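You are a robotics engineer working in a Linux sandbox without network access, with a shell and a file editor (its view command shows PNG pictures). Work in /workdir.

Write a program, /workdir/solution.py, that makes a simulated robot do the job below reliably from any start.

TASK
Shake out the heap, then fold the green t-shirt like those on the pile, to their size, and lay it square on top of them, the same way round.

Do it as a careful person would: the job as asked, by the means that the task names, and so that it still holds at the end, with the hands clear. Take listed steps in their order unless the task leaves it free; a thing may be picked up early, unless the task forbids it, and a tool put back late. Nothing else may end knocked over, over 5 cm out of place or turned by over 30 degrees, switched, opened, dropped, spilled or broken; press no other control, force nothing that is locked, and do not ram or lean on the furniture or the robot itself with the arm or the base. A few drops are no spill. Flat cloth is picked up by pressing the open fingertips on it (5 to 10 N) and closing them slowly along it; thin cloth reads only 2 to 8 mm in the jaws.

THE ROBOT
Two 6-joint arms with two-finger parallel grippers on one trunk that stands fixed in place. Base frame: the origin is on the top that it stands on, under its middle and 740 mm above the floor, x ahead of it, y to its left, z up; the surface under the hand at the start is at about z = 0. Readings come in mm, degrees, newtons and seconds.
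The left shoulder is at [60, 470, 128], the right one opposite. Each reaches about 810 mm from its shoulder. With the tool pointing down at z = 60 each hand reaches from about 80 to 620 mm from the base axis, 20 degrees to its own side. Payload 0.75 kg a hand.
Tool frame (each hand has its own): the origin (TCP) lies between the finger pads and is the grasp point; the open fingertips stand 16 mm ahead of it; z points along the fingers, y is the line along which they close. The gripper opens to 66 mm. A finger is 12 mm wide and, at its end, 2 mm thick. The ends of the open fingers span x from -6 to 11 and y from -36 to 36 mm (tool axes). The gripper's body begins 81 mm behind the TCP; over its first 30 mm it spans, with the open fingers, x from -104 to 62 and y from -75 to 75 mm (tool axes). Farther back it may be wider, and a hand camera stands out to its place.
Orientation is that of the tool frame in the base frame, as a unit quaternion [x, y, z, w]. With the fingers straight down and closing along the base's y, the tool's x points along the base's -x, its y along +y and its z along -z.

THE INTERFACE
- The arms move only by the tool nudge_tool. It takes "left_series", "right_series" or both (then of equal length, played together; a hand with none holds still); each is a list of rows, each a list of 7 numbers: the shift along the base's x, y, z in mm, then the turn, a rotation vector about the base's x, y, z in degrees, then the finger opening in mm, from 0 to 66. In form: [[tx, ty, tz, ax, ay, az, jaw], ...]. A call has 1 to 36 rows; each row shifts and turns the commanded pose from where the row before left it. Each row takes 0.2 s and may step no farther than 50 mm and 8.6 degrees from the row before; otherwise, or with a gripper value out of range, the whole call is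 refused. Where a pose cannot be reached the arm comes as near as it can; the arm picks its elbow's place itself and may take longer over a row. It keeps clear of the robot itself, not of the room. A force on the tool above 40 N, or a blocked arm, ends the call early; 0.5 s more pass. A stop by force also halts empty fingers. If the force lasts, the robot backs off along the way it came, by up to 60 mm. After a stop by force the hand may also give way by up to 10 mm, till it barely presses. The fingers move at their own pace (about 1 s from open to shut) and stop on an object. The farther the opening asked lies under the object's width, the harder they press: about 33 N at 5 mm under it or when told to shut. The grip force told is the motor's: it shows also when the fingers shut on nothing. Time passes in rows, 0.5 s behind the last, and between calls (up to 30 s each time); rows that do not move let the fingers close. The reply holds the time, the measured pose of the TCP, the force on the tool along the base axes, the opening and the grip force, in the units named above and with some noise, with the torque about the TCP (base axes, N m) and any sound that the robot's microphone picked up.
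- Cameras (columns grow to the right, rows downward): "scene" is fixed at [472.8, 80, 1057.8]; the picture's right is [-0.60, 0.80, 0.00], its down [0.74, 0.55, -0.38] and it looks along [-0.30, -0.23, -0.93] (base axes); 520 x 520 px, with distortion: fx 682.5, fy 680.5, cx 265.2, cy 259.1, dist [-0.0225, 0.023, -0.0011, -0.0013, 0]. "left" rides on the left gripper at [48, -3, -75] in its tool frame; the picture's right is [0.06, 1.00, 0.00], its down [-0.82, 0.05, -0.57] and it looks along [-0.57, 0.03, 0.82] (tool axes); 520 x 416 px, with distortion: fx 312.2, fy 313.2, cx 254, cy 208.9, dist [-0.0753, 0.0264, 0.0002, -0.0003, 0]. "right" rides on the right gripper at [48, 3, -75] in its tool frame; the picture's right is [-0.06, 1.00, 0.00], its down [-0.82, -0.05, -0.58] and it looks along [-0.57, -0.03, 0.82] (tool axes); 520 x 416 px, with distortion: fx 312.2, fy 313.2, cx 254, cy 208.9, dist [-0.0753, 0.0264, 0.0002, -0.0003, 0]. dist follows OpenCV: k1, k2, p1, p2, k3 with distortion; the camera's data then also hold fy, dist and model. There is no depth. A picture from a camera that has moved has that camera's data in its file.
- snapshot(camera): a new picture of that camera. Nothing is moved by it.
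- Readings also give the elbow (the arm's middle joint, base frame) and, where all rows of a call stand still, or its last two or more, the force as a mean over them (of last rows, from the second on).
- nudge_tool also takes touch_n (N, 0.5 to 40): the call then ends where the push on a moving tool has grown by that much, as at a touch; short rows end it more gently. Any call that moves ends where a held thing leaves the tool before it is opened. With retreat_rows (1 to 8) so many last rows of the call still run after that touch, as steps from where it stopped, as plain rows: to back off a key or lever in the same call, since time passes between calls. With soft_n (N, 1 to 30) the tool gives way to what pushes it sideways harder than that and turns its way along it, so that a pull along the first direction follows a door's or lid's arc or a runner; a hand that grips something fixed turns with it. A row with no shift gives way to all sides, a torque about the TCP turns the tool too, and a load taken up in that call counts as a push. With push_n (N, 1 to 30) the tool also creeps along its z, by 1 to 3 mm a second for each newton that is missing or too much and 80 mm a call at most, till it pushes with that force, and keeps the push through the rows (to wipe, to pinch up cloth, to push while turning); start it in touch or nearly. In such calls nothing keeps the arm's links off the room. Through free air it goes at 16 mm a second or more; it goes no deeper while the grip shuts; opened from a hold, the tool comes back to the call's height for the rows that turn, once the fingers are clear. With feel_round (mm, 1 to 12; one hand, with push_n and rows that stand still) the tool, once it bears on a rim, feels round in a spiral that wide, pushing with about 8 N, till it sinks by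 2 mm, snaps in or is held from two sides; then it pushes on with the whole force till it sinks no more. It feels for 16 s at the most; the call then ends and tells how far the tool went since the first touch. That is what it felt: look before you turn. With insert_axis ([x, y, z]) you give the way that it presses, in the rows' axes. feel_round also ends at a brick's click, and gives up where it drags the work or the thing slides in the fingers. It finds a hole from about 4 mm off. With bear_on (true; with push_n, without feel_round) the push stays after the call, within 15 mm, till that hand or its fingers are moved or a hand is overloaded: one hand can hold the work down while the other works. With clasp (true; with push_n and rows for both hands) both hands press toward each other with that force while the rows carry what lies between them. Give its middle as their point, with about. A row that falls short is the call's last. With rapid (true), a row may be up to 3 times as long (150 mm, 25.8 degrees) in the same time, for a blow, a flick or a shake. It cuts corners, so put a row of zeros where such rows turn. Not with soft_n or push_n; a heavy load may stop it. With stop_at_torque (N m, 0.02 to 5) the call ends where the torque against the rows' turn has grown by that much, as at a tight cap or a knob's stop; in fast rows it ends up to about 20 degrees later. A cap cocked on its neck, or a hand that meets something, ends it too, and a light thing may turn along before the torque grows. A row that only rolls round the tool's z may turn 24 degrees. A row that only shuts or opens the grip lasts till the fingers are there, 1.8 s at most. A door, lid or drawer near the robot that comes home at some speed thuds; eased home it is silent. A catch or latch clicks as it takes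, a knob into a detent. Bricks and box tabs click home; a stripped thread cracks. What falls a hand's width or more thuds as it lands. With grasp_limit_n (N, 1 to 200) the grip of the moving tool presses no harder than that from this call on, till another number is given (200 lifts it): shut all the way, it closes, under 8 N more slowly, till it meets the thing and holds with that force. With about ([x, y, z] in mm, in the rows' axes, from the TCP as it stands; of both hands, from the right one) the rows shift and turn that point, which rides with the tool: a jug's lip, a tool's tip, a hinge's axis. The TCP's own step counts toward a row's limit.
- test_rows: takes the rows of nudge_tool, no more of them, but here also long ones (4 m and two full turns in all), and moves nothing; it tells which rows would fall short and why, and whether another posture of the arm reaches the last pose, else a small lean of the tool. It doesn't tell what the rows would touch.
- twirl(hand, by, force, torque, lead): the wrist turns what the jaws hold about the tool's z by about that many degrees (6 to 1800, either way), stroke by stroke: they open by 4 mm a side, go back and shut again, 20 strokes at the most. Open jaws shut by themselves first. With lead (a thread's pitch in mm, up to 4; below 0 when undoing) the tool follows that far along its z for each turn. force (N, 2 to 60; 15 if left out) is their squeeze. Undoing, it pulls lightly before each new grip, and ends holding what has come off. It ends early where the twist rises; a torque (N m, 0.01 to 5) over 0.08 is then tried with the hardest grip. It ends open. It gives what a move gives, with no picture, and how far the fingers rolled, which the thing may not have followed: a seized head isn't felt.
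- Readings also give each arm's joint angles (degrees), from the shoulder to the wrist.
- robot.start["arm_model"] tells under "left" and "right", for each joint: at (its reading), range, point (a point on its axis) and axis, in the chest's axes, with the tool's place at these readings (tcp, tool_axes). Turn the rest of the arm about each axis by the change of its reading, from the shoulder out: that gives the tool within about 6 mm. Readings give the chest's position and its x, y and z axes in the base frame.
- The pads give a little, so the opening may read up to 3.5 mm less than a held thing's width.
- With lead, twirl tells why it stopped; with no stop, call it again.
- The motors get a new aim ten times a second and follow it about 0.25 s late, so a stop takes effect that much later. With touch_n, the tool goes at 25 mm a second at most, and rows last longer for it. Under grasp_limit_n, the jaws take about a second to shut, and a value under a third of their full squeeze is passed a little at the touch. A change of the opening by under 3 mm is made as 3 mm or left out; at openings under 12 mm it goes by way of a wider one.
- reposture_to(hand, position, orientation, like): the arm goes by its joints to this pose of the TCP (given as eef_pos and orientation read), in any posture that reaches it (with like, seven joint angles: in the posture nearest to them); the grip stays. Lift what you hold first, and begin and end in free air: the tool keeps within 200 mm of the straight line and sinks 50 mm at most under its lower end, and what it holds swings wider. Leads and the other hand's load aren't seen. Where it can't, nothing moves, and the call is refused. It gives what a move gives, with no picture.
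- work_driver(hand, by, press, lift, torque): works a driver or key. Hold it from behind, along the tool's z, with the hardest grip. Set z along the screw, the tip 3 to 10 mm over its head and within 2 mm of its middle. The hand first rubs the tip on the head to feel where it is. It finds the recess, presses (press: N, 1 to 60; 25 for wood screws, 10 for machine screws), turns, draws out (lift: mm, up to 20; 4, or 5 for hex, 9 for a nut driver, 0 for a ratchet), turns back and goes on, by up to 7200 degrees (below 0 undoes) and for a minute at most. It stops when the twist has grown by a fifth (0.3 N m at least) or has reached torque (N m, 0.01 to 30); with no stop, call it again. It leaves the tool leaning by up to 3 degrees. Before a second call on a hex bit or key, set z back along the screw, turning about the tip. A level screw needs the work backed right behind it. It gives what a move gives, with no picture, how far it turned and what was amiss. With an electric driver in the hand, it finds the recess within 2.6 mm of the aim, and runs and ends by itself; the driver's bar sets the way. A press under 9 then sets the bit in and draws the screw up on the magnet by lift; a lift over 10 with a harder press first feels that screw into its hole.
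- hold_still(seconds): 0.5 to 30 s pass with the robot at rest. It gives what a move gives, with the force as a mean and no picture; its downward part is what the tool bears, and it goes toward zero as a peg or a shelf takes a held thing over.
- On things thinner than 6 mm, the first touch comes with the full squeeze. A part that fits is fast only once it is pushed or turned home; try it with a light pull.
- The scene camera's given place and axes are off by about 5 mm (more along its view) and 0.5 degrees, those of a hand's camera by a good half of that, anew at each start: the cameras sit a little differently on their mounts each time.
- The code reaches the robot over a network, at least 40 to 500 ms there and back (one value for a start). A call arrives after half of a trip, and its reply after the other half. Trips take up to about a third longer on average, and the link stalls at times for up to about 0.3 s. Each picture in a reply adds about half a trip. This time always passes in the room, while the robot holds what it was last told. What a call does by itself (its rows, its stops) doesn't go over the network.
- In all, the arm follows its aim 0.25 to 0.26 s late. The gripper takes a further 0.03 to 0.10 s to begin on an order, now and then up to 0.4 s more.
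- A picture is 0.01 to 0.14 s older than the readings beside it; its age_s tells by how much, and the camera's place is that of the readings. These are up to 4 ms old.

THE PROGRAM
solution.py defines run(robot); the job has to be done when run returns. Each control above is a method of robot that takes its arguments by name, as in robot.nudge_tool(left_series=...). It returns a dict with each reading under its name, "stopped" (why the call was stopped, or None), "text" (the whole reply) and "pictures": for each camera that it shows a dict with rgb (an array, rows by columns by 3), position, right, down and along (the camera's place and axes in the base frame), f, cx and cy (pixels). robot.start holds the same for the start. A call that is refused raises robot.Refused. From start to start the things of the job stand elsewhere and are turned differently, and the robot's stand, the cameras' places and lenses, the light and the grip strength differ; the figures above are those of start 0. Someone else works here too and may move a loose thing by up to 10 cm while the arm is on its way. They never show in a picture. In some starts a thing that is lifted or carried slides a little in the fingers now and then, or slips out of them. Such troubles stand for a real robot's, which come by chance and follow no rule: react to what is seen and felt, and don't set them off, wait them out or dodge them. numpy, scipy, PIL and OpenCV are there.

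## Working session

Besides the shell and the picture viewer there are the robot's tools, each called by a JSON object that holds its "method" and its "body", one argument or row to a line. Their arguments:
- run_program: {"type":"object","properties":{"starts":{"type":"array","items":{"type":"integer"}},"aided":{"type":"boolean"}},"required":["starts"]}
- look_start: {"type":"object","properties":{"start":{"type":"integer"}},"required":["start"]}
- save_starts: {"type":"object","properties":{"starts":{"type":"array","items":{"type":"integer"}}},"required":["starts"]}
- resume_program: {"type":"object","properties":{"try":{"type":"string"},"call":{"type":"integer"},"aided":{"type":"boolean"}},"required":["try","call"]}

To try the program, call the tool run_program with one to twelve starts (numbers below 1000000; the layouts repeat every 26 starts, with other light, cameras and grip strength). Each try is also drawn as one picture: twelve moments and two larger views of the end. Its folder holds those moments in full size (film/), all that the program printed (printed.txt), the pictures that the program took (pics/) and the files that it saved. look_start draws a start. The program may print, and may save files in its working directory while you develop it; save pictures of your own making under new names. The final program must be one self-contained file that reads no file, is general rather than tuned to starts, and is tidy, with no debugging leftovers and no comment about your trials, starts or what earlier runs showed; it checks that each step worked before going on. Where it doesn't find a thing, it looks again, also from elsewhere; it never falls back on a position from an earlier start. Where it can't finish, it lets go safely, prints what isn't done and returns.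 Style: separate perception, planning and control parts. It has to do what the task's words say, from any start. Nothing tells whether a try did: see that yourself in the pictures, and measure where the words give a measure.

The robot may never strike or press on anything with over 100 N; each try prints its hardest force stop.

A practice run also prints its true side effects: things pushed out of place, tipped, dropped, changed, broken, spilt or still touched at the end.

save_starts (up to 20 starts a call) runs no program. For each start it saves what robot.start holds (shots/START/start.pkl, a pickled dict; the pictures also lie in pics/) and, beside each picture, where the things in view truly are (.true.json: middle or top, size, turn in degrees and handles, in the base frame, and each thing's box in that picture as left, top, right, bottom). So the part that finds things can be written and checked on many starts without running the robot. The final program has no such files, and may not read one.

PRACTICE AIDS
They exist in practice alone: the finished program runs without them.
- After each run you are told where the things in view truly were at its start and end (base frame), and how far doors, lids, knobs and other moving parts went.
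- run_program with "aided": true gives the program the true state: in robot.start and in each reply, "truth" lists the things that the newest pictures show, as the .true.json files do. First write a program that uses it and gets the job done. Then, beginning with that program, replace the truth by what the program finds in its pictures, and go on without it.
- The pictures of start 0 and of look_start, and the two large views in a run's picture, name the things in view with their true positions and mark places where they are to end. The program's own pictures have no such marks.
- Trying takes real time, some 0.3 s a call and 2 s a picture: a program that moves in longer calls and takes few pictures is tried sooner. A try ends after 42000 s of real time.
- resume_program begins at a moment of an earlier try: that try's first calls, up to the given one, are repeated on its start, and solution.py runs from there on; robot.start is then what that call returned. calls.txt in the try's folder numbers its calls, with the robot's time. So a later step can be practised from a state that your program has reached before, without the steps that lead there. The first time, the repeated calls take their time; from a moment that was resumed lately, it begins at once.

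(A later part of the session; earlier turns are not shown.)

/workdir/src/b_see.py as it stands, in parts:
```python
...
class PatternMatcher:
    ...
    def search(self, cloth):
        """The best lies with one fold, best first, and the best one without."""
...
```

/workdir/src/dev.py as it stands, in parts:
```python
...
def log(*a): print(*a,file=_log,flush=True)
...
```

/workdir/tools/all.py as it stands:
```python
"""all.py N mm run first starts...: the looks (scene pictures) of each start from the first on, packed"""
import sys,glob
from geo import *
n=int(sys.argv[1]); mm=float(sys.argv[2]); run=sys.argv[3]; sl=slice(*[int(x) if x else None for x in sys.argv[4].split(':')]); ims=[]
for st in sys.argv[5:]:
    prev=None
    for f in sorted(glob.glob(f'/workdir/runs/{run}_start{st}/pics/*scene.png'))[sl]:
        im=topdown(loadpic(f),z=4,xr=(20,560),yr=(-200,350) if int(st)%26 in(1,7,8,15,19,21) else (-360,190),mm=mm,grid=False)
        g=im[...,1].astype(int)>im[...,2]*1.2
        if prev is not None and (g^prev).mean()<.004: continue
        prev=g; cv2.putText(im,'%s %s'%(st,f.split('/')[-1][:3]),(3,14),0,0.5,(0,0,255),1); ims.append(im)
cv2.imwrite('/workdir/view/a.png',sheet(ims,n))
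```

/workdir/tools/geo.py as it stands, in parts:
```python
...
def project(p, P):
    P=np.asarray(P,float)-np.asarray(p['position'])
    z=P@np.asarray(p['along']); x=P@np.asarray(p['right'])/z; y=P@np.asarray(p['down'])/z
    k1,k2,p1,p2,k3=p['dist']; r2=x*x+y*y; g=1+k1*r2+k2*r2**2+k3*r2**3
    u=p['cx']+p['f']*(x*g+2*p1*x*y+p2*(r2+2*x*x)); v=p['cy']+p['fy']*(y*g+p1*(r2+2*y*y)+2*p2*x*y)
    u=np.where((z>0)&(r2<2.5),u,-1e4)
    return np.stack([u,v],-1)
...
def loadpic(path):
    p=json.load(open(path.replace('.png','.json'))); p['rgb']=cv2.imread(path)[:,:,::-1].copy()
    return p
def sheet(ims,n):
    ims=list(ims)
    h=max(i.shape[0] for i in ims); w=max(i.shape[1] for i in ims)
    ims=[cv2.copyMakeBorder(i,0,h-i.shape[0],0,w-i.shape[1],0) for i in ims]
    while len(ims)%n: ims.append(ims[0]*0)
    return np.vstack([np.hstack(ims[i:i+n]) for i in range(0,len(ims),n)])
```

{"method": "run_program", "body": {
  "starts": [0,2,3,4,6,10,14,20,24,1,7,15],
  "aided": true
}}

```text
start 0: the program ran to its end; ended at 248 s after 125 calls; force stops 0; side effects: none; picture: runs/015_start0/film.png
truly, at the start (base frame, mm): green t-shirt middle [253.0, -191.0, 32.0], its own corners (two of the hem, then the upper outer ends) [[330.0, -173.0, 1.0], [260.0, -194.0, 1.0], [187.0, -102.0, 1.0], [320.0, -257.0, 1.0]], the middle of its top edge [167.0, -183.0, 5.0], 20% lying open; folded green t-shirt middle [375.0, 288.0, 39.0], turned 100.0 degrees; folded green t-shirt middle [364.0, 276.0, 18.0], turned 98.0 degrees; pile board middle [370.0, 282.0, 4.0], turned 99.0 degrees
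truly, at the end (base frame, mm): green t-shirt middle [241.0, -90.0, 7.0], its own corners (two of the hem, then the upper outer ends) [[85.0, -241.0, 5.0], [98.0, 60.0, 2.0], [328.0, 149.0, 20.0], [331.0, -322.0, 13.0]], the middle of its top edge [247.0, -84.0, 2.0], 66% lying open; folded green t-shirt middle [375.0, 288.0, 39.0], turned 100.0 degrees; folded green t-shirt middle [364.0, 276.0, 18.0], turned 98.0 degrees; pile board middle [370.0, 282.0, 4.0], turned 99.0 degrees
Not done: the shirt could not be spread flat

start 2: the program ran to its end; ended at 98 s after 49 calls; force stops 0; side effects: none; picture: runs/015_start2/film.png
truly, at the start (base frame, mm): green t-shirt middle [137.0, -160.0, 32.0], its own corners (two of the hem, then the upper outer ends) [[216.0, -147.0, 1.0], [145.0, -163.0, 1.0], [79.0, -67.0, 1.0], [200.0, -231.0, 1.0]], the middle of its top edge [52.0, -146.0, 5.0], 21% lying open; folded green t-shirt middle [293.0, 265.0, 39.0], turned 84.0 degrees; folded green t-shirt middle [283.0, 266.0, 18.0], turned 82.0 degrees; pile board middle [287.0, 261.0, 4.0], turned 83.0 degrees
truly, at the end (base frame, mm): green t-shirt middle [300.0, -108.0, 5.0], its own corners (two of the hem, then the upper outer ends) [[135.0, -253.0, 1.0], [101.0, 39.0, 2.0], [377.0, 115.0, 12.0], [392.0, -324.0, 8.0]], the middle of its top edge [489.0, -97.0, -4.0], 89% lying open; folded green t-shirt middle [293.0, 265.0, 39.0], turned 84.0 degrees; folded green t-shirt middle [283.0, 266.0, 18.0], turned 82.0 degrees; pile board middle [287.0, 261.0, 4.0], turned 83.0 degrees
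Not done: a pose was out of reach

start 3: the program ran to its end; ended at 238 s after 119 calls; force stops 0; side effects: none; picture: runs/015_start3/film.png
truly, at the start (base frame, mm): green t-shirt middle [308.0, -178.0, 32.0], its own corners (two of the hem, then the upper outer ends) [[387.0, -178.0, 1.0], [315.0, -182.0, 1.0], [265.0, -77.0, 1.0], [358.0, -258.0, 1.0]], the middle of its top edge [226.0, -151.0, 5.0], 21% lying open; folded green t-shirt middle [341.0, 308.0, 39.0], turned 98.0 degrees; folded green t-shirt middle [329.0, 297.0, 18.0], turned 96.0 degrees; pile board middle [336.0, 303.0, 4.0], turned 97.0 degrees
truly, at the end (base frame, mm): green t-shirt middle [328.0, 303.0, 65.0], its own corners (two of the hem, then the upper outer ends) [[275.0, 246.0, 52.0], [326.0, 316.0, 51.0], [219.0, 368.0, 39.0], [262.0, 202.0, 32.0]], the middle of its top edge [235.0, 321.0, 51.0], 30% lying open; folded green t-shirt middle [341.0, 308.0, 39.0], turned 98.0 degrees; folded green t-shirt middle [329.0, 297.0, 18.0], turned 96.0 degrees; pile board middle [336.0, 303.0, 4.0], turned 97.0 degrees

start 4: the program ran to its end; ended at 234 s after 115 calls; force stops 0; side effects: none; picture: runs/015_start4/film.png
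truly, at the start (base frame, mm): green t-shirt middle [176.0, -69.0, 32.0], its own corners (two of the hem, then the upper outer ends) [[249.0, -99.0, 1.0], [181.0, -75.0, 1.0], [175.0, 42.0, 1.0], [192.0, -162.0, 1.0]], the middle of its top edge [111.0, -11.0, 5.0], 20% lying open; folded green t-shirt middle [312.0, 275.0, 39.0], turned 109.0 degrees; folded green t-shirt middle [303.0, 267.0, 18.0], turned 106.0 degrees; pile board middle [308.0, 269.0, 4.0], turned 107.0 degrees
truly, at the end (base frame, mm): green t-shirt middle [287.0, 253.0, 72.0], its own corners (two of the hem, then the upper outer ends) [[210.0, 178.0, 57.0], [250.0, 259.0, 63.0], [192.0, 355.0, 34.0], [279.0, 211.0, 79.0]], the middle of its top edge [256.0, 205.0, 51.0], 25% lying open; folded green t-shirt middle [312.0, 275.0, 39.0], turned 109.0 degrees; folded green t-shirt middle [303.0, 267.0, 18.0], turned 106.0 degrees; pile board middle [308.0, 269.0, 4.0], turned 107.0 degrees

start 6: the program ran to its end; ended at 262 s after 144 calls; force stops 0; side effects: none; picture: runs/015_start6/film.png
truly, at the start (base frame, mm): green t-shirt middle [230.0, -170.0, 32.0], its own corners (two of the hem, then the upper outer ends) [[309.0, -176.0, 1.0], [237.0, -175.0, 1.0], [195.0, -66.0, 1.0], [274.0, -254.0, 1.0]], the middle of its top edge [150.0, -136.0, 5.0], 21% lying open; folded green t-shirt middle [288.0, 268.0, 39.0], turned 112.0 degrees; folded green t-shirt middle [280.0, 257.0, 18.0], turned 109.0 degrees; pile board middle [285.0, 261.0, 4.0], turned 110.0 degrees
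truly, at the end (base frame, mm): green t-shirt middle [244.0, -97.0, 11.0], its own corners (two of the hem, then the upper outer ends) [[333.0, -332.0, 2.0], [244.0, -132.0, 19.0], [318.0, 147.0, 11.0], [88.0, -238.0, 11.0]], the middle of its top edge [150.0, 19.0, 2.0], 48% lying open; folded green t-shirt middle [288.0, 268.0, 39.0], turned 112.0 degrees; folded green t-shirt middle [280.0, 257.0, 18.0], turned 109.0 degrees; pile board middle [285.0, 261.0, 4.0], turned 110.0 degrees
Not done: the shirt could not be spread flat

start 10: the program ran to its end; ended at 176 s after 97 calls; force stops 0; side effects: none; picture: runs/015_start10/film.png
truly, at the start (base frame, mm): green t-shirt middle [233.0, -76.0, 32.0], its own corners (two of the hem, then the upper outer ends) [[312.0, -89.0, 1.0], [239.0, -81.0, 1.0], [207.0, 31.0, 1.0], [270.0, -163.0, 1.0]], the middle of its top edge [157.0, -36.0, 5.0], 20% lying open; folded green t-shirt middle [346.0, 314.0, 39.0], turned 88.0 degrees; folded green t-shirt middle [334.0, 309.0, 18.0], turned 85.0 degrees; pile board middle [341.0, 309.0, 4.0], turned 87.0 degrees
truly, at the end (base frame, mm): green t-shirt middle [315.0, 312.0, 67.0], its own corners (two of the hem, then the upper outer ends) [[276.0, 278.0, 66.0], [327.0, 388.0, 51.0], [173.0, 357.0, 61.0], [246.0, 242.0, 57.0]], the middle of its top edge [239.0, 287.0, 56.0], 29% lying open; folded green t-shirt middle [346.0, 314.0, 39.0], turned 88.0 degrees; folded green t-shirt middle [334.0, 309.0, 18.0], turned 85.0 degrees; pile board middle [341.0, 309.0, 4.0], turned 87.0 degrees

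start 14: the program ran to its end; ended at 119 s after 66 calls; force stops 0; side effects: none; picture: runs/015_start14/film.png
truly, at the start (base frame, mm): green t-shirt middle [297.0, -177.0, 32.0], its own corners (two of the hem, then the upper outer ends) [[371.0, -205.0, 1.0], [302.0, -183.0, 1.0], [292.0, -67.0, 1.0], [316.0, -270.0, 1.0]], the middle of its top edge [230.0, -122.0, 5.0], 21% lying open; folded green t-shirt middle [329.0, 338.0, 39.0], turned 113.0 degrees; folded green t-shirt middle [322.0, 331.0, 18.0], turned 111.0 degrees; pile board middle [326.0, 332.0, 4.0], turned 112.0 degrees
truly, at the end (base frame, mm): green t-shirt middle [328.0, -89.0, 5.0], its own corners (two of the hem, then the upper outer ends) [[234.0, -242.0, 3.0], [189.0, 55.0, 2.0], [384.0, 141.0, 8.0], [425.0, -283.0, 4.0]], the middle of its top edge [511.0, -62.0, 2.0], 82% lying open; folded green t-shirt middle [329.0, 338.0, 39.0], turned 113.0 degrees; folded green t-shirt middle [322.0, 331.0, 18.0], turned 111.0 degrees; pile board middle [326.0, 332.0, 4.0], turned 112.0 degrees
Not done: the fingers shut on nothing

start 20: the program ran to its end; ended at 211 s after 125 calls; force stops 0; side effects: none; picture: runs/015_start20/film.png
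truly, at the start (base frame, mm): green t-shirt middle [199.0, -159.0, 32.0], its own corners (two of the hem, then the upper outer ends) [[278.0, -156.0, 1.0], [206.0, -163.0, 1.0], [152.0, -60.0, 1.0], [252.0, -237.0, 1.0]], the middle of its top edge [116.0, -135.0, 5.0], 21% lying open; folded green t-shirt middle [341.0, 348.0, 39.0], turned 108.0 degrees; folded green t-shirt middle [332.0, 335.0, 18.0], turned 105.0 degrees; pile board middle [337.0, 342.0, 4.0], turned 107.0 degrees
truly, at the end (base frame, mm): green t-shirt middle [327.0, 356.0, 63.0], its own corners (two of the hem, then the upper outer ends) [[324.0, 323.0, 51.0], [324.0, 366.0, 57.0], [224.0, 396.0, 54.0], [223.0, 263.0, 18.0]], the middle of its top edge [233.0, 375.0, 56.0], 32% lying open; folded green t-shirt middle [341.0, 348.0, 39.0], turned 108.0 degrees; folded green t-shirt middle [332.0, 335.0, 18.0], turned 105.0 degrees; pile board middle [337.0, 342.0, 4.0], turned 107.0 degrees

start 24: the program ran to its end; ended at 108 s after 62 calls; force stops 0; side effects: none; picture: runs/015_start24/film.png
truly, at the start (base frame, mm): green t-shirt middle [128.0, -160.0, 32.0], its own corners (two of the hem, then the upper outer ends) [[206.0, -174.0, 1.0], [133.0, -165.0, 1.0], [102.0, -53.0, 1.0], [164.0, -247.0, 1.0]], the middle of its top edge [51.0, -119.0, 5.0], 21% lying open; folded green t-shirt middle [363.0, 242.0, 39.0], turned 82.0 degrees; folded green t-shirt middle [353.0, 241.0, 18.0], turned 80.0 degrees; pile board middle [357.0, 238.0, 4.0], turned 81.0 degrees
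truly, at the end (base frame, mm): green t-shirt middle [319.0, -113.0, 5.0], its own corners (two of the hem, then the upper outer ends) [[193.0, -252.0, 2.0], [182.0, 40.0, 10.0], [397.0, 108.0, 7.0], [376.0, -291.0, 3.0]], the middle of its top edge [504.0, -104.0, -8.0], 81% lying open; folded green t-shirt middle [362.0, 244.0, 39.0], turned 82.0 degrees; folded green t-shirt middle [352.0, 244.0, 18.0], turned 80.0 degrees; pile board middle [356.0, 240.0, 4.0], turned 81.0 degrees
Not done: the fingers shut on nothing

start 1: the program ran to its end; ended at 268 s after 134 calls; force stops 0; side effects: none; picture: runs/015_start1/film.png
truly, at the start (base frame, mm): green t-shirt middle [160.0, 97.0, 32.0], its own corners (two of the hem, then the upper outer ends) [[81.0, 105.0, 1.0], [154.0, 101.0, 1.0], [193.0, -8.0, 1.0], [118.0, 181.0, 1.0]], the middle of its top edge [239.0, 61.0, 5.0], 21% lying open; advent wreath leaflet middle [307.0, -836.0, 93.0], turned -88.0 degrees; folded green t-shirt middle [80.0, -240.0, 39.0], turned -100.0 degrees; folded green t-shirt middle [90.0, -241.0, 18.0], turned -103.0 degrees; pile board middle [86.0, -236.0, 4.0], turned -101.0 degrees
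truly, at the end (base frame, mm): green t-shirt middle [219.0, 67.0, 7.0], its own corners (two of the hem, then the upper outer ends) [[98.0, -98.0, 2.0], [90.0, 225.0, 1.0], [319.0, 298.0, 14.0], [341.0, -165.0, 13.0]], the middle of its top edge [226.0, 66.0, 2.0], 63% lying open; folded green t-shirt middle [80.0, -240.0, 39.0], turned -100.0 degrees; folded green t-shirt middle [90.0, -241.0, 18.0], turned -103.0 degrees; pile board middle [86.0, -236.0, 4.0], turned -101.0 degrees; advent wreath leaflet middle [307.0, -836.0, 93.0], turned -88.0 degrees
Not done: the shirt could not be spread flat

start 7: the program ran to its end; ended at 309 s after 148 calls; force stops 0; side effects: none; picture: runs/015_start7/film.png
truly, at the start (base frame, mm): green t-shirt middle [193.0, 193.0, 32.0], its own corners (two of the hem, then the upper outer ends) [[126.0, 152.0, 1.0], [186.0, 193.0, 1.0], [284.0, 130.0, 1.0], [109.0, 235.0, 1.0]], the middle of its top edge [278.0, 213.0, 5.0], 20% lying open; folded green t-shirt middle [202.0, -261.0, 39.0], turned -96.0 degrees; folded green t-shirt middle [212.0, -261.0, 18.0], turned -98.0 degrees; pile board middle [208.0, -257.0, 4.0], turned -97.0 degrees; advent wreath leaflet middle [470.0, -788.0, 93.0], turned -83.0 degrees
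truly, at the end (base frame, mm): green t-shirt middle [212.0, -256.0, 68.0], its own corners (two of the hem, then the upper outer ends) [[227.0, -231.0, 61.0], [244.0, -307.0, 56.0], [313.0, -333.0, 30.0], [316.0, -170.0, 46.0]], the middle of its top edge [259.0, -290.0, 51.0], 29% lying open; folded green t-shirt middle [202.0, -261.0, 39.0], turned -96.0 degrees; folded green t-shirt middle [212.0, -261.0, 18.0], turned -98.0 degrees; pile board middle [208.0, -257.0, 4.0], turned -97.0 degrees; advent wreath leaflet middle [470.0, -788.0, 93.0], turned -83.0 degrees

start 15: the program ran to its end; ended at 287 s after 137 calls; force stops 0; side effects: none; picture: runs/015_start15/film.png
truly, at the start (base frame, mm): green t-shirt middle [270.0, 158.0, 32.0], its own corners (two of the hem, then the upper outer ends) [[203.0, 116.0, 1.0], [263.0, 158.0, 1.0], [362.0, 96.0, 1.0], [185.0, 198.0, 1.0]], the middle of its top edge [354.0, 180.0, 5.0], 21% lying open; folded green t-shirt middle [167.0, -267.0, 39.0], turned -94.0 degrees; folded green t-shirt middle [177.0, -269.0, 18.0], turned -97.0 degrees; pile board middle [173.0, -263.0, 4.0], turned -95.0 degrees; advent wreath leaflet middle [448.0, -786.0, 93.0], turned -84.0 degrees
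truly, at the end (base frame, mm): green t-shirt middle [229.0, 76.0, 7.0], its own corners (two of the hem, then the upper outer ends) [[144.0, -82.0, 2.0], [108.0, 240.0, 2.0], [323.0, 318.0, 11.0], [338.0, -163.0, 13.0]], the middle of its top edge [259.0, 75.0, 2.0], 65% lying open; folded green t-shirt middle [167.0, -267.0, 39.0], turned -94.0 degrees; folded green t-shirt middle [177.0, -269.0, 18.0], turned -97.0 degrees; pile board middle [173.0, -263.0, 4.0], turned -95.0 degrees; advent wreath leaflet middle [448.0, -786.0, 93.0], turned -84.0 degrees
Not done: the shirt could not be spread flat
```

```bash
cd /workdir/tools && export OMP_NUM_THREADS=1; cat > story.py <<'E'
"""story.py run [starts]: one line per start with the ops and setbacks"""
import sys,glob,re
run=sys.argv[1]
for d in ([f'/workdir/runs/{run}_start{s}' for s in sys.argv[2:]] or sorted(glob.glob(f'/workdir/runs/{run}_start*'),key=lambda d:int(re.findall(r'start(\d+)',d)[0]))):
    o=[]
    for l in open(d+'/log.txt'):
        if l.startswith('PLAN_'): o.append(l.split()[0][5:].lower())
        if 'SETBACK' in l: o.append('!['+l.split(':',1)[1].strip()[:62]+']')
        if 'Error' in l: o.append(l.strip())
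    print(d.split('start')[1],' '.join(o))
E
python story.py 015; python all.py 8 2.6 015 2: 3 4 10 20 7
```

```text
0 shake_out open_collar shake_out shake_out shake_out shake_out shake_out
1 shake_out shake_out shake_out open_collar shake_out shake_out shake_out shake_out
2 shake_out open_collar side_fold ![a pose was out of reach]
3 shake_out open_collar pull_hem side_fold side_fold cross_fold stacking
4 shake_out pull_hem open_collar side_fold side_fold cross_fold stacking
6 shake_out open_collar shake_out shake_out open_collar ![stopped in row 3 (left hand): the held thing left the tool; th] open_collar shake_out
7 shake_out shake_out shake_out open_collar pull_hem side_fold side_fold cross_fold stacking
10 shake_out open_collar side_fold side_fold cross_fold stacking
14 shake_out open_collar side_fold ![the fingers shut on nothing]
15 shake_out shake_out shake_out open_collar shake_out shake_out shake_out shake_out
20 shake_out open_collar pull_hem side_fold side_fold cross_fold stacking
24 shake_out open_collar side_fold ![the fingers shut on nothing]
```

View /workdir/view/a.png

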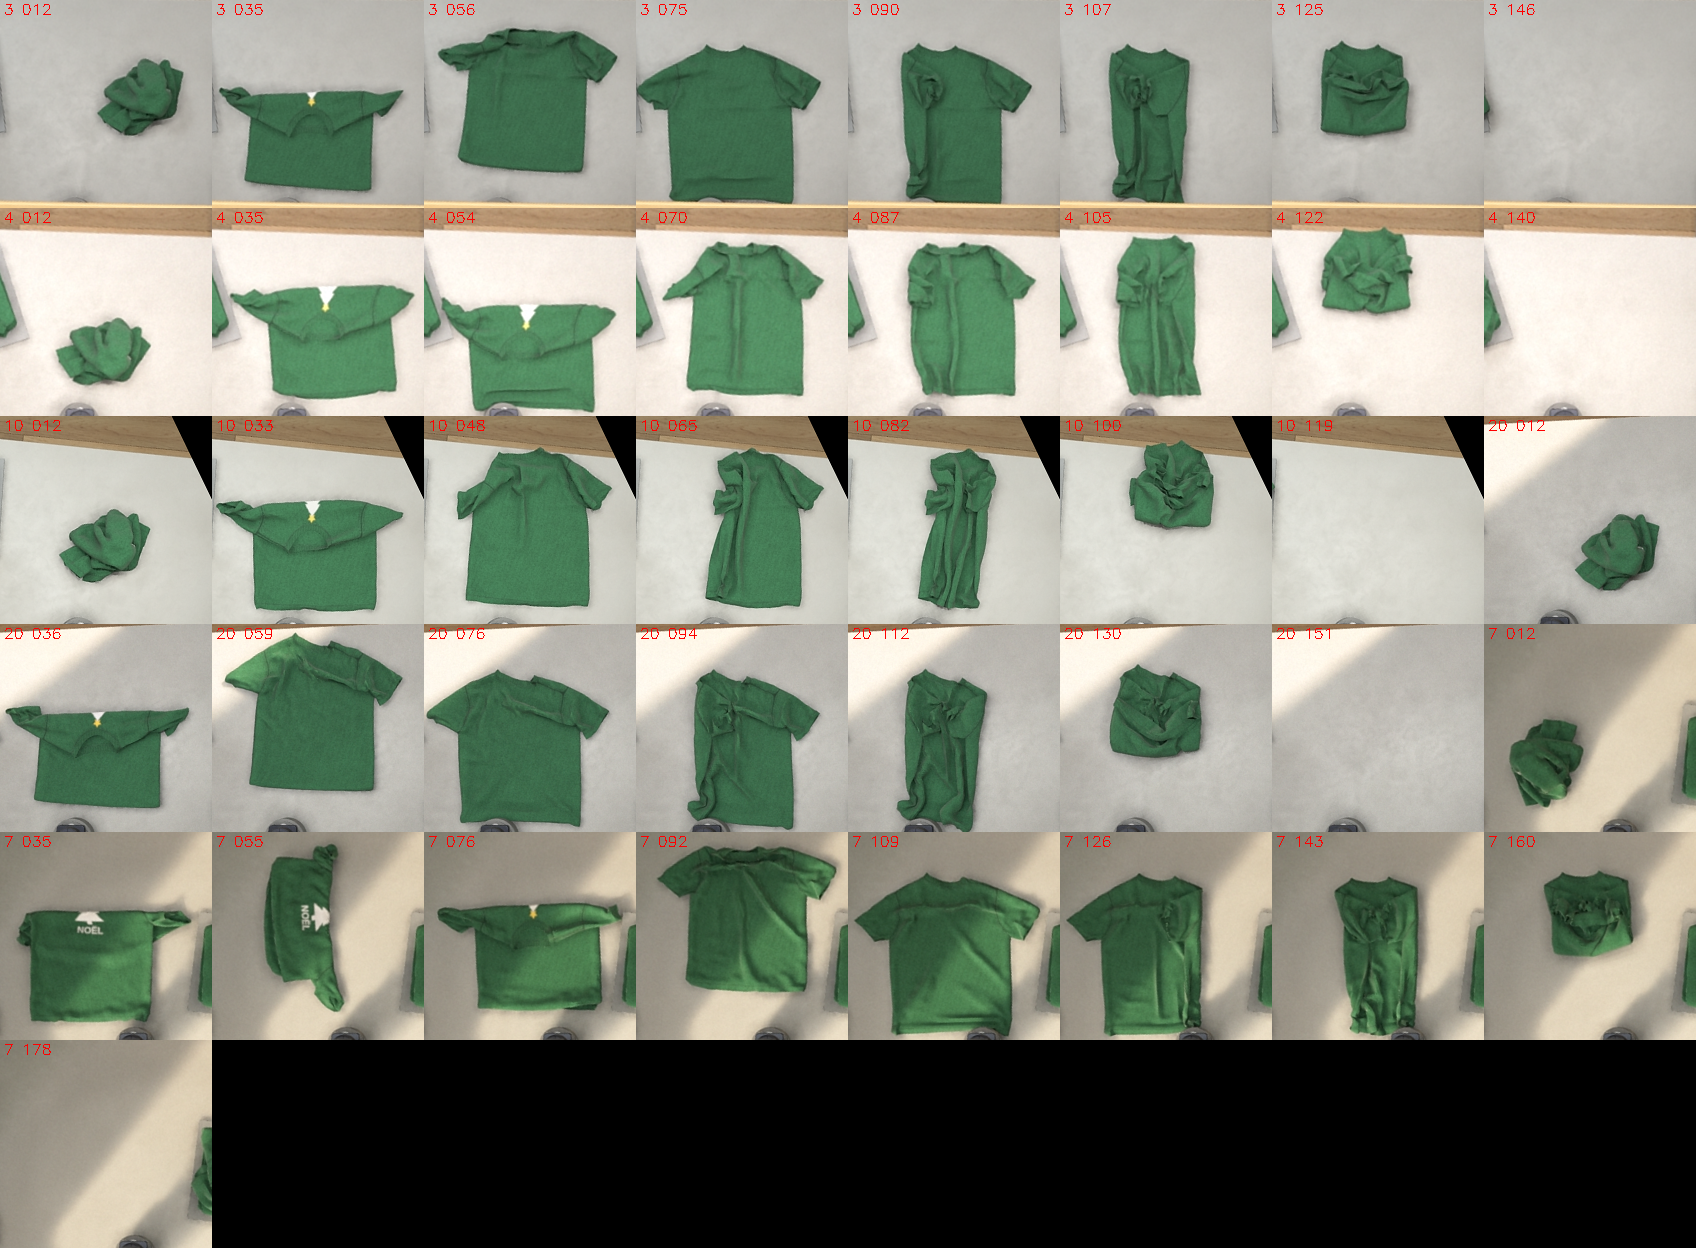

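```bash
cd /workdir/tools && export OMP_NUM_THREADS=1; cat > fin.py <<'E'
"""fin.py N mm run starts: the last hand picture of the pile, rectified, pile's axis up, with its true outline"""
import sys,glob,re
from geo import *
n=int(sys.argv[1]); mm=float(sys.argv[2]); run=sys.argv[3]; ims=[]
for st in sys.argv[4:]:
    d=f'/workdir/runs/{run}_start{st}'; t=open(d+'/log.txt').read(); x,y,a=map(float,re.search(r'PILE #\d+ \(\[(-?\d+), (-?\d+)\], (-?[\d.]+)',t).groups())
    f=sorted(glob.glob(d+'/pics/*_[lr]*.png'))[-1]; p=loadpic(f); u=np.array([np.cos(np.radians(a)),np.sin(np.radians(a))]); v=np.array([-u[1],u[0]])
    A,B=np.meshgrid(np.arange(180,-160,-mm),np.arange(150,-150,-mm),indexing='ij'); P=np.array([x,y])+A[...,None]*u+B[...,None]*v
    uv=project(p,np.dstack([P,A*0+55])).astype(np.float32); im=cv2.remap(p['rgb'][:,:,::-1].copy(),uv[...,0],uv[...,1],cv2.INTER_CUBIC)
    cv2.rectangle(im,(int(55.5/mm),int(65.5/mm)),(int(244.5/mm),int(294.5/mm)),(0,0,255),1); cv2.putText(im,st,(3,14),0,0.5,(0,0,255),1); ims.append(im)
cv2.imwrite('/workdir/view/b.png',sheet(ims,n))
E
python fin.py 5 1 015 3 4 10 20 7; python all.py 7 2.4 015 3:7 0 2 6 14 24 1 15;  grep -h PILE ../runs/015*/log.txt | cut -c1-120
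```

```text
PILE #10 ([389, 279], -168.5, [223, 184], 'star', [28, 1]) true ([375, 288], -170.0)
PILE close [381, 289] -168.5 true ([375, 288], -170.0)
PILE #6 ([94, -253], -7.1, [215, 178], 'star', [24, 1]) true ([80, -240], -10.0)
PILE close [94, -251] -7.1 true ([80, -240], -10.0)
PILE #6 ([327, 302], 174.3, [218, 178], 'star', [23, 1]) true ([346, 314], 178.0)
PILE close [340, 298] 174.3 true ([346, 314], 178.0)
PILE #8 ([313, 345], -157.1, [224, 183], 'star', [25, 2]) true ([329, 338], -157.0)
PILE close [323, 333] -157.1 true ([329, 338], -157.0)
PILE #6 ([162, -271], -5.4, [221, 181], 'star', [26, 2]) true ([167, -267], -4.0)
PILE close [169, -269] -5.4 true ([167, -267], -4.0)
PILE #6 ([319, 264], 172.6, [224, 183], 'star', [30, 2]) true ([293, 265], 174.0)
PILE close [301, 262] 172.6 true ([293, 265], 174.0)
PILE #6 ([351, 351], -161.9, [222, 183], 'star', [28, 2]) true ([341, 348], -162.0)
PILE close [345, 355] -161.9 true ([341, 348], -162.0)
PILE #6 ([369, 254], 171.6, [218, 179], 'star', [27, 3]) true ([363, 242], 172.0)
PILE close [365, 245] 171.6 true ([363, 242], 172.0)
PILE #6 ([329, 312], -171.1, [220, 180], 'star', [24, 1]) true ([341, 308], -172.0)
PILE close [337, 313] -171.1 true ([341, 308], -172.0)
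PILE #6 ([318, 277], -164.2, [216, 178], 'star', [27, 1]) true ([312, 275], -161.0)
PILE close [316, 269] -164.2 true ([312, 275], -161.0)
PILE #6 ([281, 278], -155.3, [222, 182], 'star', [26, 1]) true ([288, 268], -158.0)
PILE close [287, 273] -155.3 true ([288, 268], -158.0)
PILE #6 ([210, -257], -3.4, [218, 179], 'star', [25, 2]) true ([202, -261], -6.0)
PILE close [207, -265] -3.4 true ([202, -261], -6.0)
```

View /workdir/view/b.png

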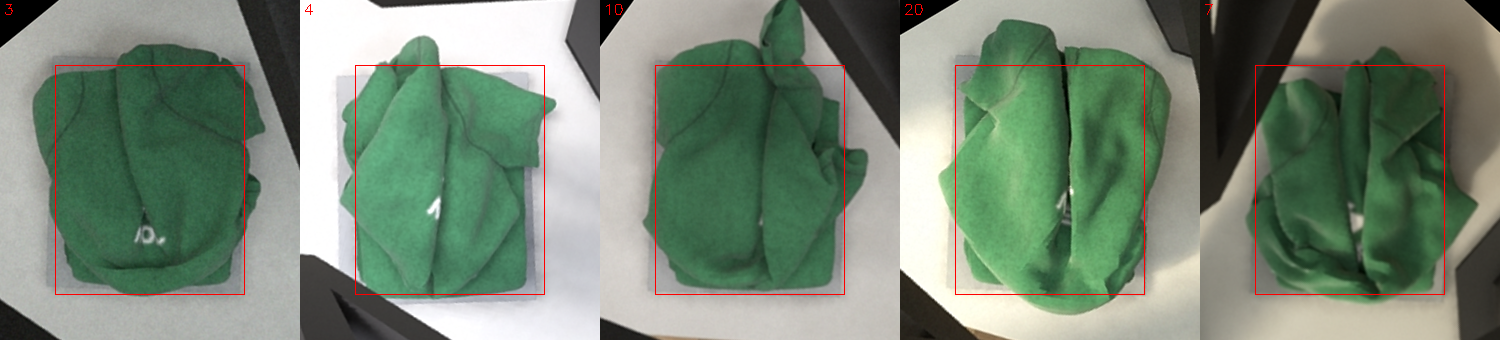

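View /workdir/view/a.png

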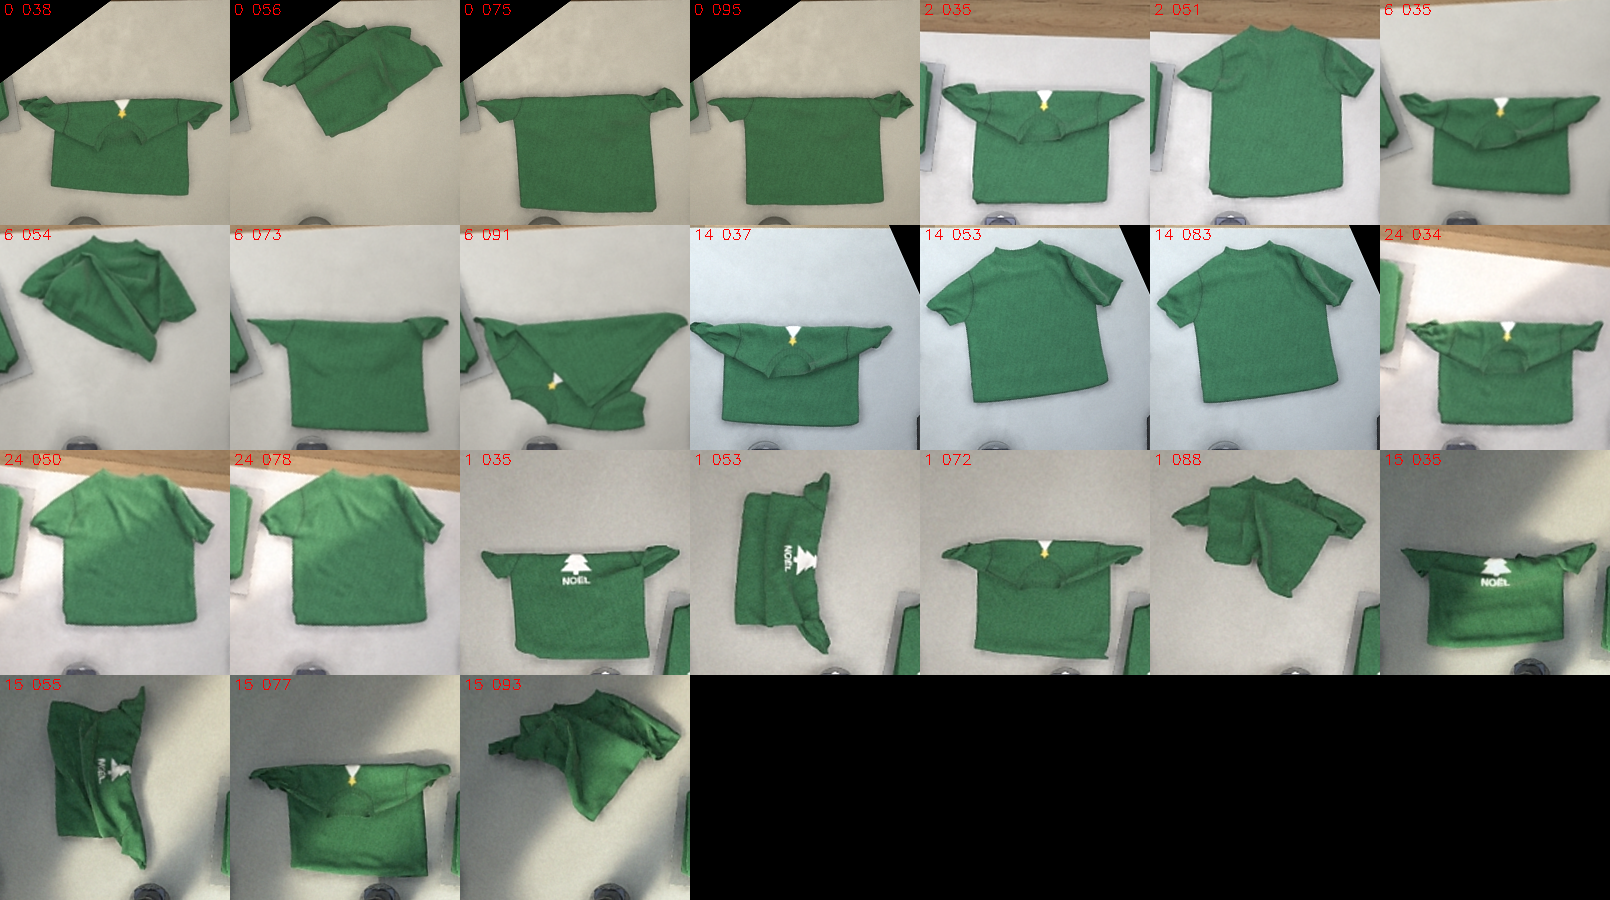

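```bash
cd /workdir; ls . runs/015_start3/film; for s in 0 6 1 15 14 24 20 2 3 4 7 10; do echo "$s $(grep -A14 -m1 OPEN_COLLAR runs/015_start$s/log.txt | grep -E '^(pinch|carry|  shut|     tee)' | sed -E 's/#[0-9]+ t[0-9.]+ w[0-9]+ //; s/ F\[[^]]*\]//g; s/open .*//' | head -5| tr '\n' ' ')"; done; grep -A12 STACKING runs/015_start3/log.txt | cut -c1-200
```

```text
.:
exp
pics
runs
shots
solution.py
src
start0
tools
view

runs/015_start3/film:
00_0s.png
01_14s.png
02_35s.png
03_53s.png
04_69s.png
05_92s.png
06_109s.png
07_137s.png
08_159s.png
09_180s.png
10_224s.png
11_238s.png
0 pinch | l [234,-30,6] c[233,-30,6,-89,0,11] w6.5 | r [228,-162,4] c[228,-161,5,-89,0,-33] w3.0 carry | l [500,-28,6] c[507,-23,12,-89,0,33] w2.3 | r [501,-156,6] c[504,-158,12,-89,-12,-11] w3.0      tee own [[401, -248, 15], [252, -37, 2], [387, 108, 15], [425, -288, 10]] neck [506, -68, 9]  
6 pinch | l [216,-21,3] c[217,-21,3,-104,0,11] w7.2 | r [218,-162,4] c[219,-159,6,-89,0,-33] w2.0 carry | l [481,-17,7] c[491,-14,12,-104,24,22] w3.2 | r [491,-156,7] c[494,-157,12,-104,12,-11] w2.0      tee own [[224, -164, 18], [365, 92, 13], [404, 134, 6], [354, -236, 3]] neck [515, -83, 2]  
1 pinch | r [262,-23,2] c[255,-26,1,89,0,11] w2.5 | l [259,120,7] c[258,119,7,89,0,-33] w5.4 carry | r [486,-29,-1] c[485,-31,12,89,0,22] w2.5 | l [478,113,8] c[481,116,12,104,0,-22] w4.3      tee own [[217, 8, 12], [331, 198, 2], [415, 284, 10], [401, -153, 12]] neck [499, 52, 2]  
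15 pinch | r [238,3,3] c[234,-2,3,106,0,11] w2.9 | l [224,142,7] c[224,141,8,91,0,-33] w4.7 carry | r [473,7,4] c[480,0,12,106,-12,11] w2.5 | l [465,141,11] c[467,142,12,106,0,-22] w3.6      tee own [[203, 39, 9], [365, 226, 3], [368, 284, 11], [410, -150, 5]] neck [488, 80, 3]  
14 pinch | l [215,3,6] c[214,5,5,-92,0,11] w5.0 | r [221,-130,2] c[218,-129,3,-77,0,-33] w2.1 carry | l [477,-5,6] c[486,0,12,-92,0,22] w2.1 | r [486,-138,0] c[491,-139,12,-62,0,-22] w2.0      tee own [[234, -242, 3], [189, 55, 2], [376, 142, 11], [425, -283, 4]] neck [511, -62, 2]  
24 pinch | l [223,-50,2] c[219,-54,2,-105,0,11] w6.7 | r [220,-173,4] c[220,-170,6,-90,0,-33] w1.9 carry | l [475,-51,6] c[488,-48,12,-105,12,33] w2.2 | r [482,-174,0] c[487,-172,12,-90,-12,-11] w1.9      tee own [[193, -252, 2], [182, 40, 10], [389, 105, 16], [376, -291, 3]] neck [505, -104, -9]  
20   shut | l [239,20,1] c[239,20,16,-92,0,11] w2.7 | r [231,-136,0] c[231,-144,15,-77,0,-33] w0.0 pinch | l [239,20,1] c[239,18,2,-92,0,11] w2.7 | r [237,-138,0] c[237,-135,2,-77,0,-33] w2.0 carry | l [479,8,3] c[488,9,12,-92,0,22] w2.5 | r [470,-154,3] c[478,-153,12,-77,-12,-11] w2.0      tee own [[126, -222, 1], [151, 96, 2], [409, 145, 16], [405, -277, 16]] neck [504, -69, 2]  
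2 pinch | l [227,-49,3] c[225,-49,3,74,0,-11] w2.3 | r [232,-171,5] c[232,-170,5,-91,0,-22] w4.6 carry | l [462,-50,2] c[467,-51,12,74,-12,-22] w2.3 | r [471,-177,7] c[475,-175,12,-91,12,-11] w1.9      tee own [[135, -253, 1], [101, 39, 2], [378, 114, 14], [392, -324, 8]] neck [489, -97, -4]  
3   shut | l [238,12,4] c[237,15,16,-94,0,11] w4.5 | r [224,-134,4] c[222,-140,15,-79,0,-33] w0.0 pinch | l [238,12,4] c[237,13,4,-94,0,11] w4.5 | r [231,-134,4] c[227,-133,5,-79,0,-33] w2.8 carry | l [463,-8,7] c[472,-3,12,-94,0,22] w2.4 | r [454,-150,4] c[459,-152,12,-64,-12,-22] w2.8      tee own [[118, -212, 2], [155, 100, 2], [423, 140, 5], [414, -287, 3]] neck [444, -69, 13]  
4 pinch | l [177,-6,3] c[172,-4,3,-89,0,11] w6.5 | r [179,-130,7] c[176,-129,8,-74,0,-33] w3.1 carry | l [434,-12,6] c[435,-9,12,-89,-12,33] w3.1 | r [429,-136,7] c[435,-134,12,-59,-12,-11] w1.8      tee own [[66, -229, 3], [89, 57, 2], [319, 115, 9], [353, -247, 18]] neck [429, -52, 20]  
7 pinch | r [281,4,2] c[271,2,2,107,0,11] w2.3 | l [275,131,3] c[277,130,4,92,0,-33] w2.4 carry | r [505,12,3] c[502,6,12,107,-24,11] w2.2 | l [489,133,5] c[495,137,12,107,-12,-22] w2.2      tee own [[142, -82, 6], [173, 212, 2], [427, 279, 7], [462, -165, 8]] neck [479, 72, 12]  
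10 pinch | l [236,-4,7] c[229,-3,7,-90,0,11] w7.8 | r [239,-126,5] c[236,-126,5,-75,0,-33] w1.8 carry | l [454,-12,10] c[455,-9,12,-90,0,22] w3.0 | r [455,-133,6] c[462,-134,12,-60,-12,-22] w1.8      tee own [[78, -221, 9], [94, 93, 2], [321, 103, 3], [377, -258, 3]] neck [476, -44, 7]  
PLAN_STACKING [224, -41, 12] ([324, -50], -5.0, [233, 223]) ([337, 313], -171.1, [220, 180])
  plan cost 12.6 cpu 0.7 ('l', [224, -41, -95, 0, 11], [436, 328, -81, -24, 11])
  offset #104 [224, -41] [-6, -9] exp [-2, -10] agree 1.00 [436, -34, 2]
settle #106 t207.1 w1886 | l [229,-27,12] c[235,-32,22,-95,0,11] F[-3,6,1] w50.0
press #109 t210.5 w1923 | l [231,-32,3] c[235,-32,22,-95,0,11] F[-3,8,6] w50.0
pinch #110 t216.3 w1988 | l [235,-35,3] c[235,-36,4,-95,0,11] F[-3,6,9] w6.3
carry #112 t225.4 w2081 | l [424,321,63] c[436,328,65,-81,-24,11] F[-9,0,6] w4.9
settle #113 t226.4 w2094 | l [436,324,63] c[448,335,65,-81,-24,11] F[-9,0,6] w4.9
END #119 pile ([341, 308], -172.0)
     tee own [[275, 246, 52], [326, 316, 51], [219, 368, 39], [262, 202, 32]] neck [235, 321, 51] open 0.3 top 106.0 corners [[455, 298], [392, 403], [205, 367], [274, 173]] sides [220, 122, 190, 206]
```

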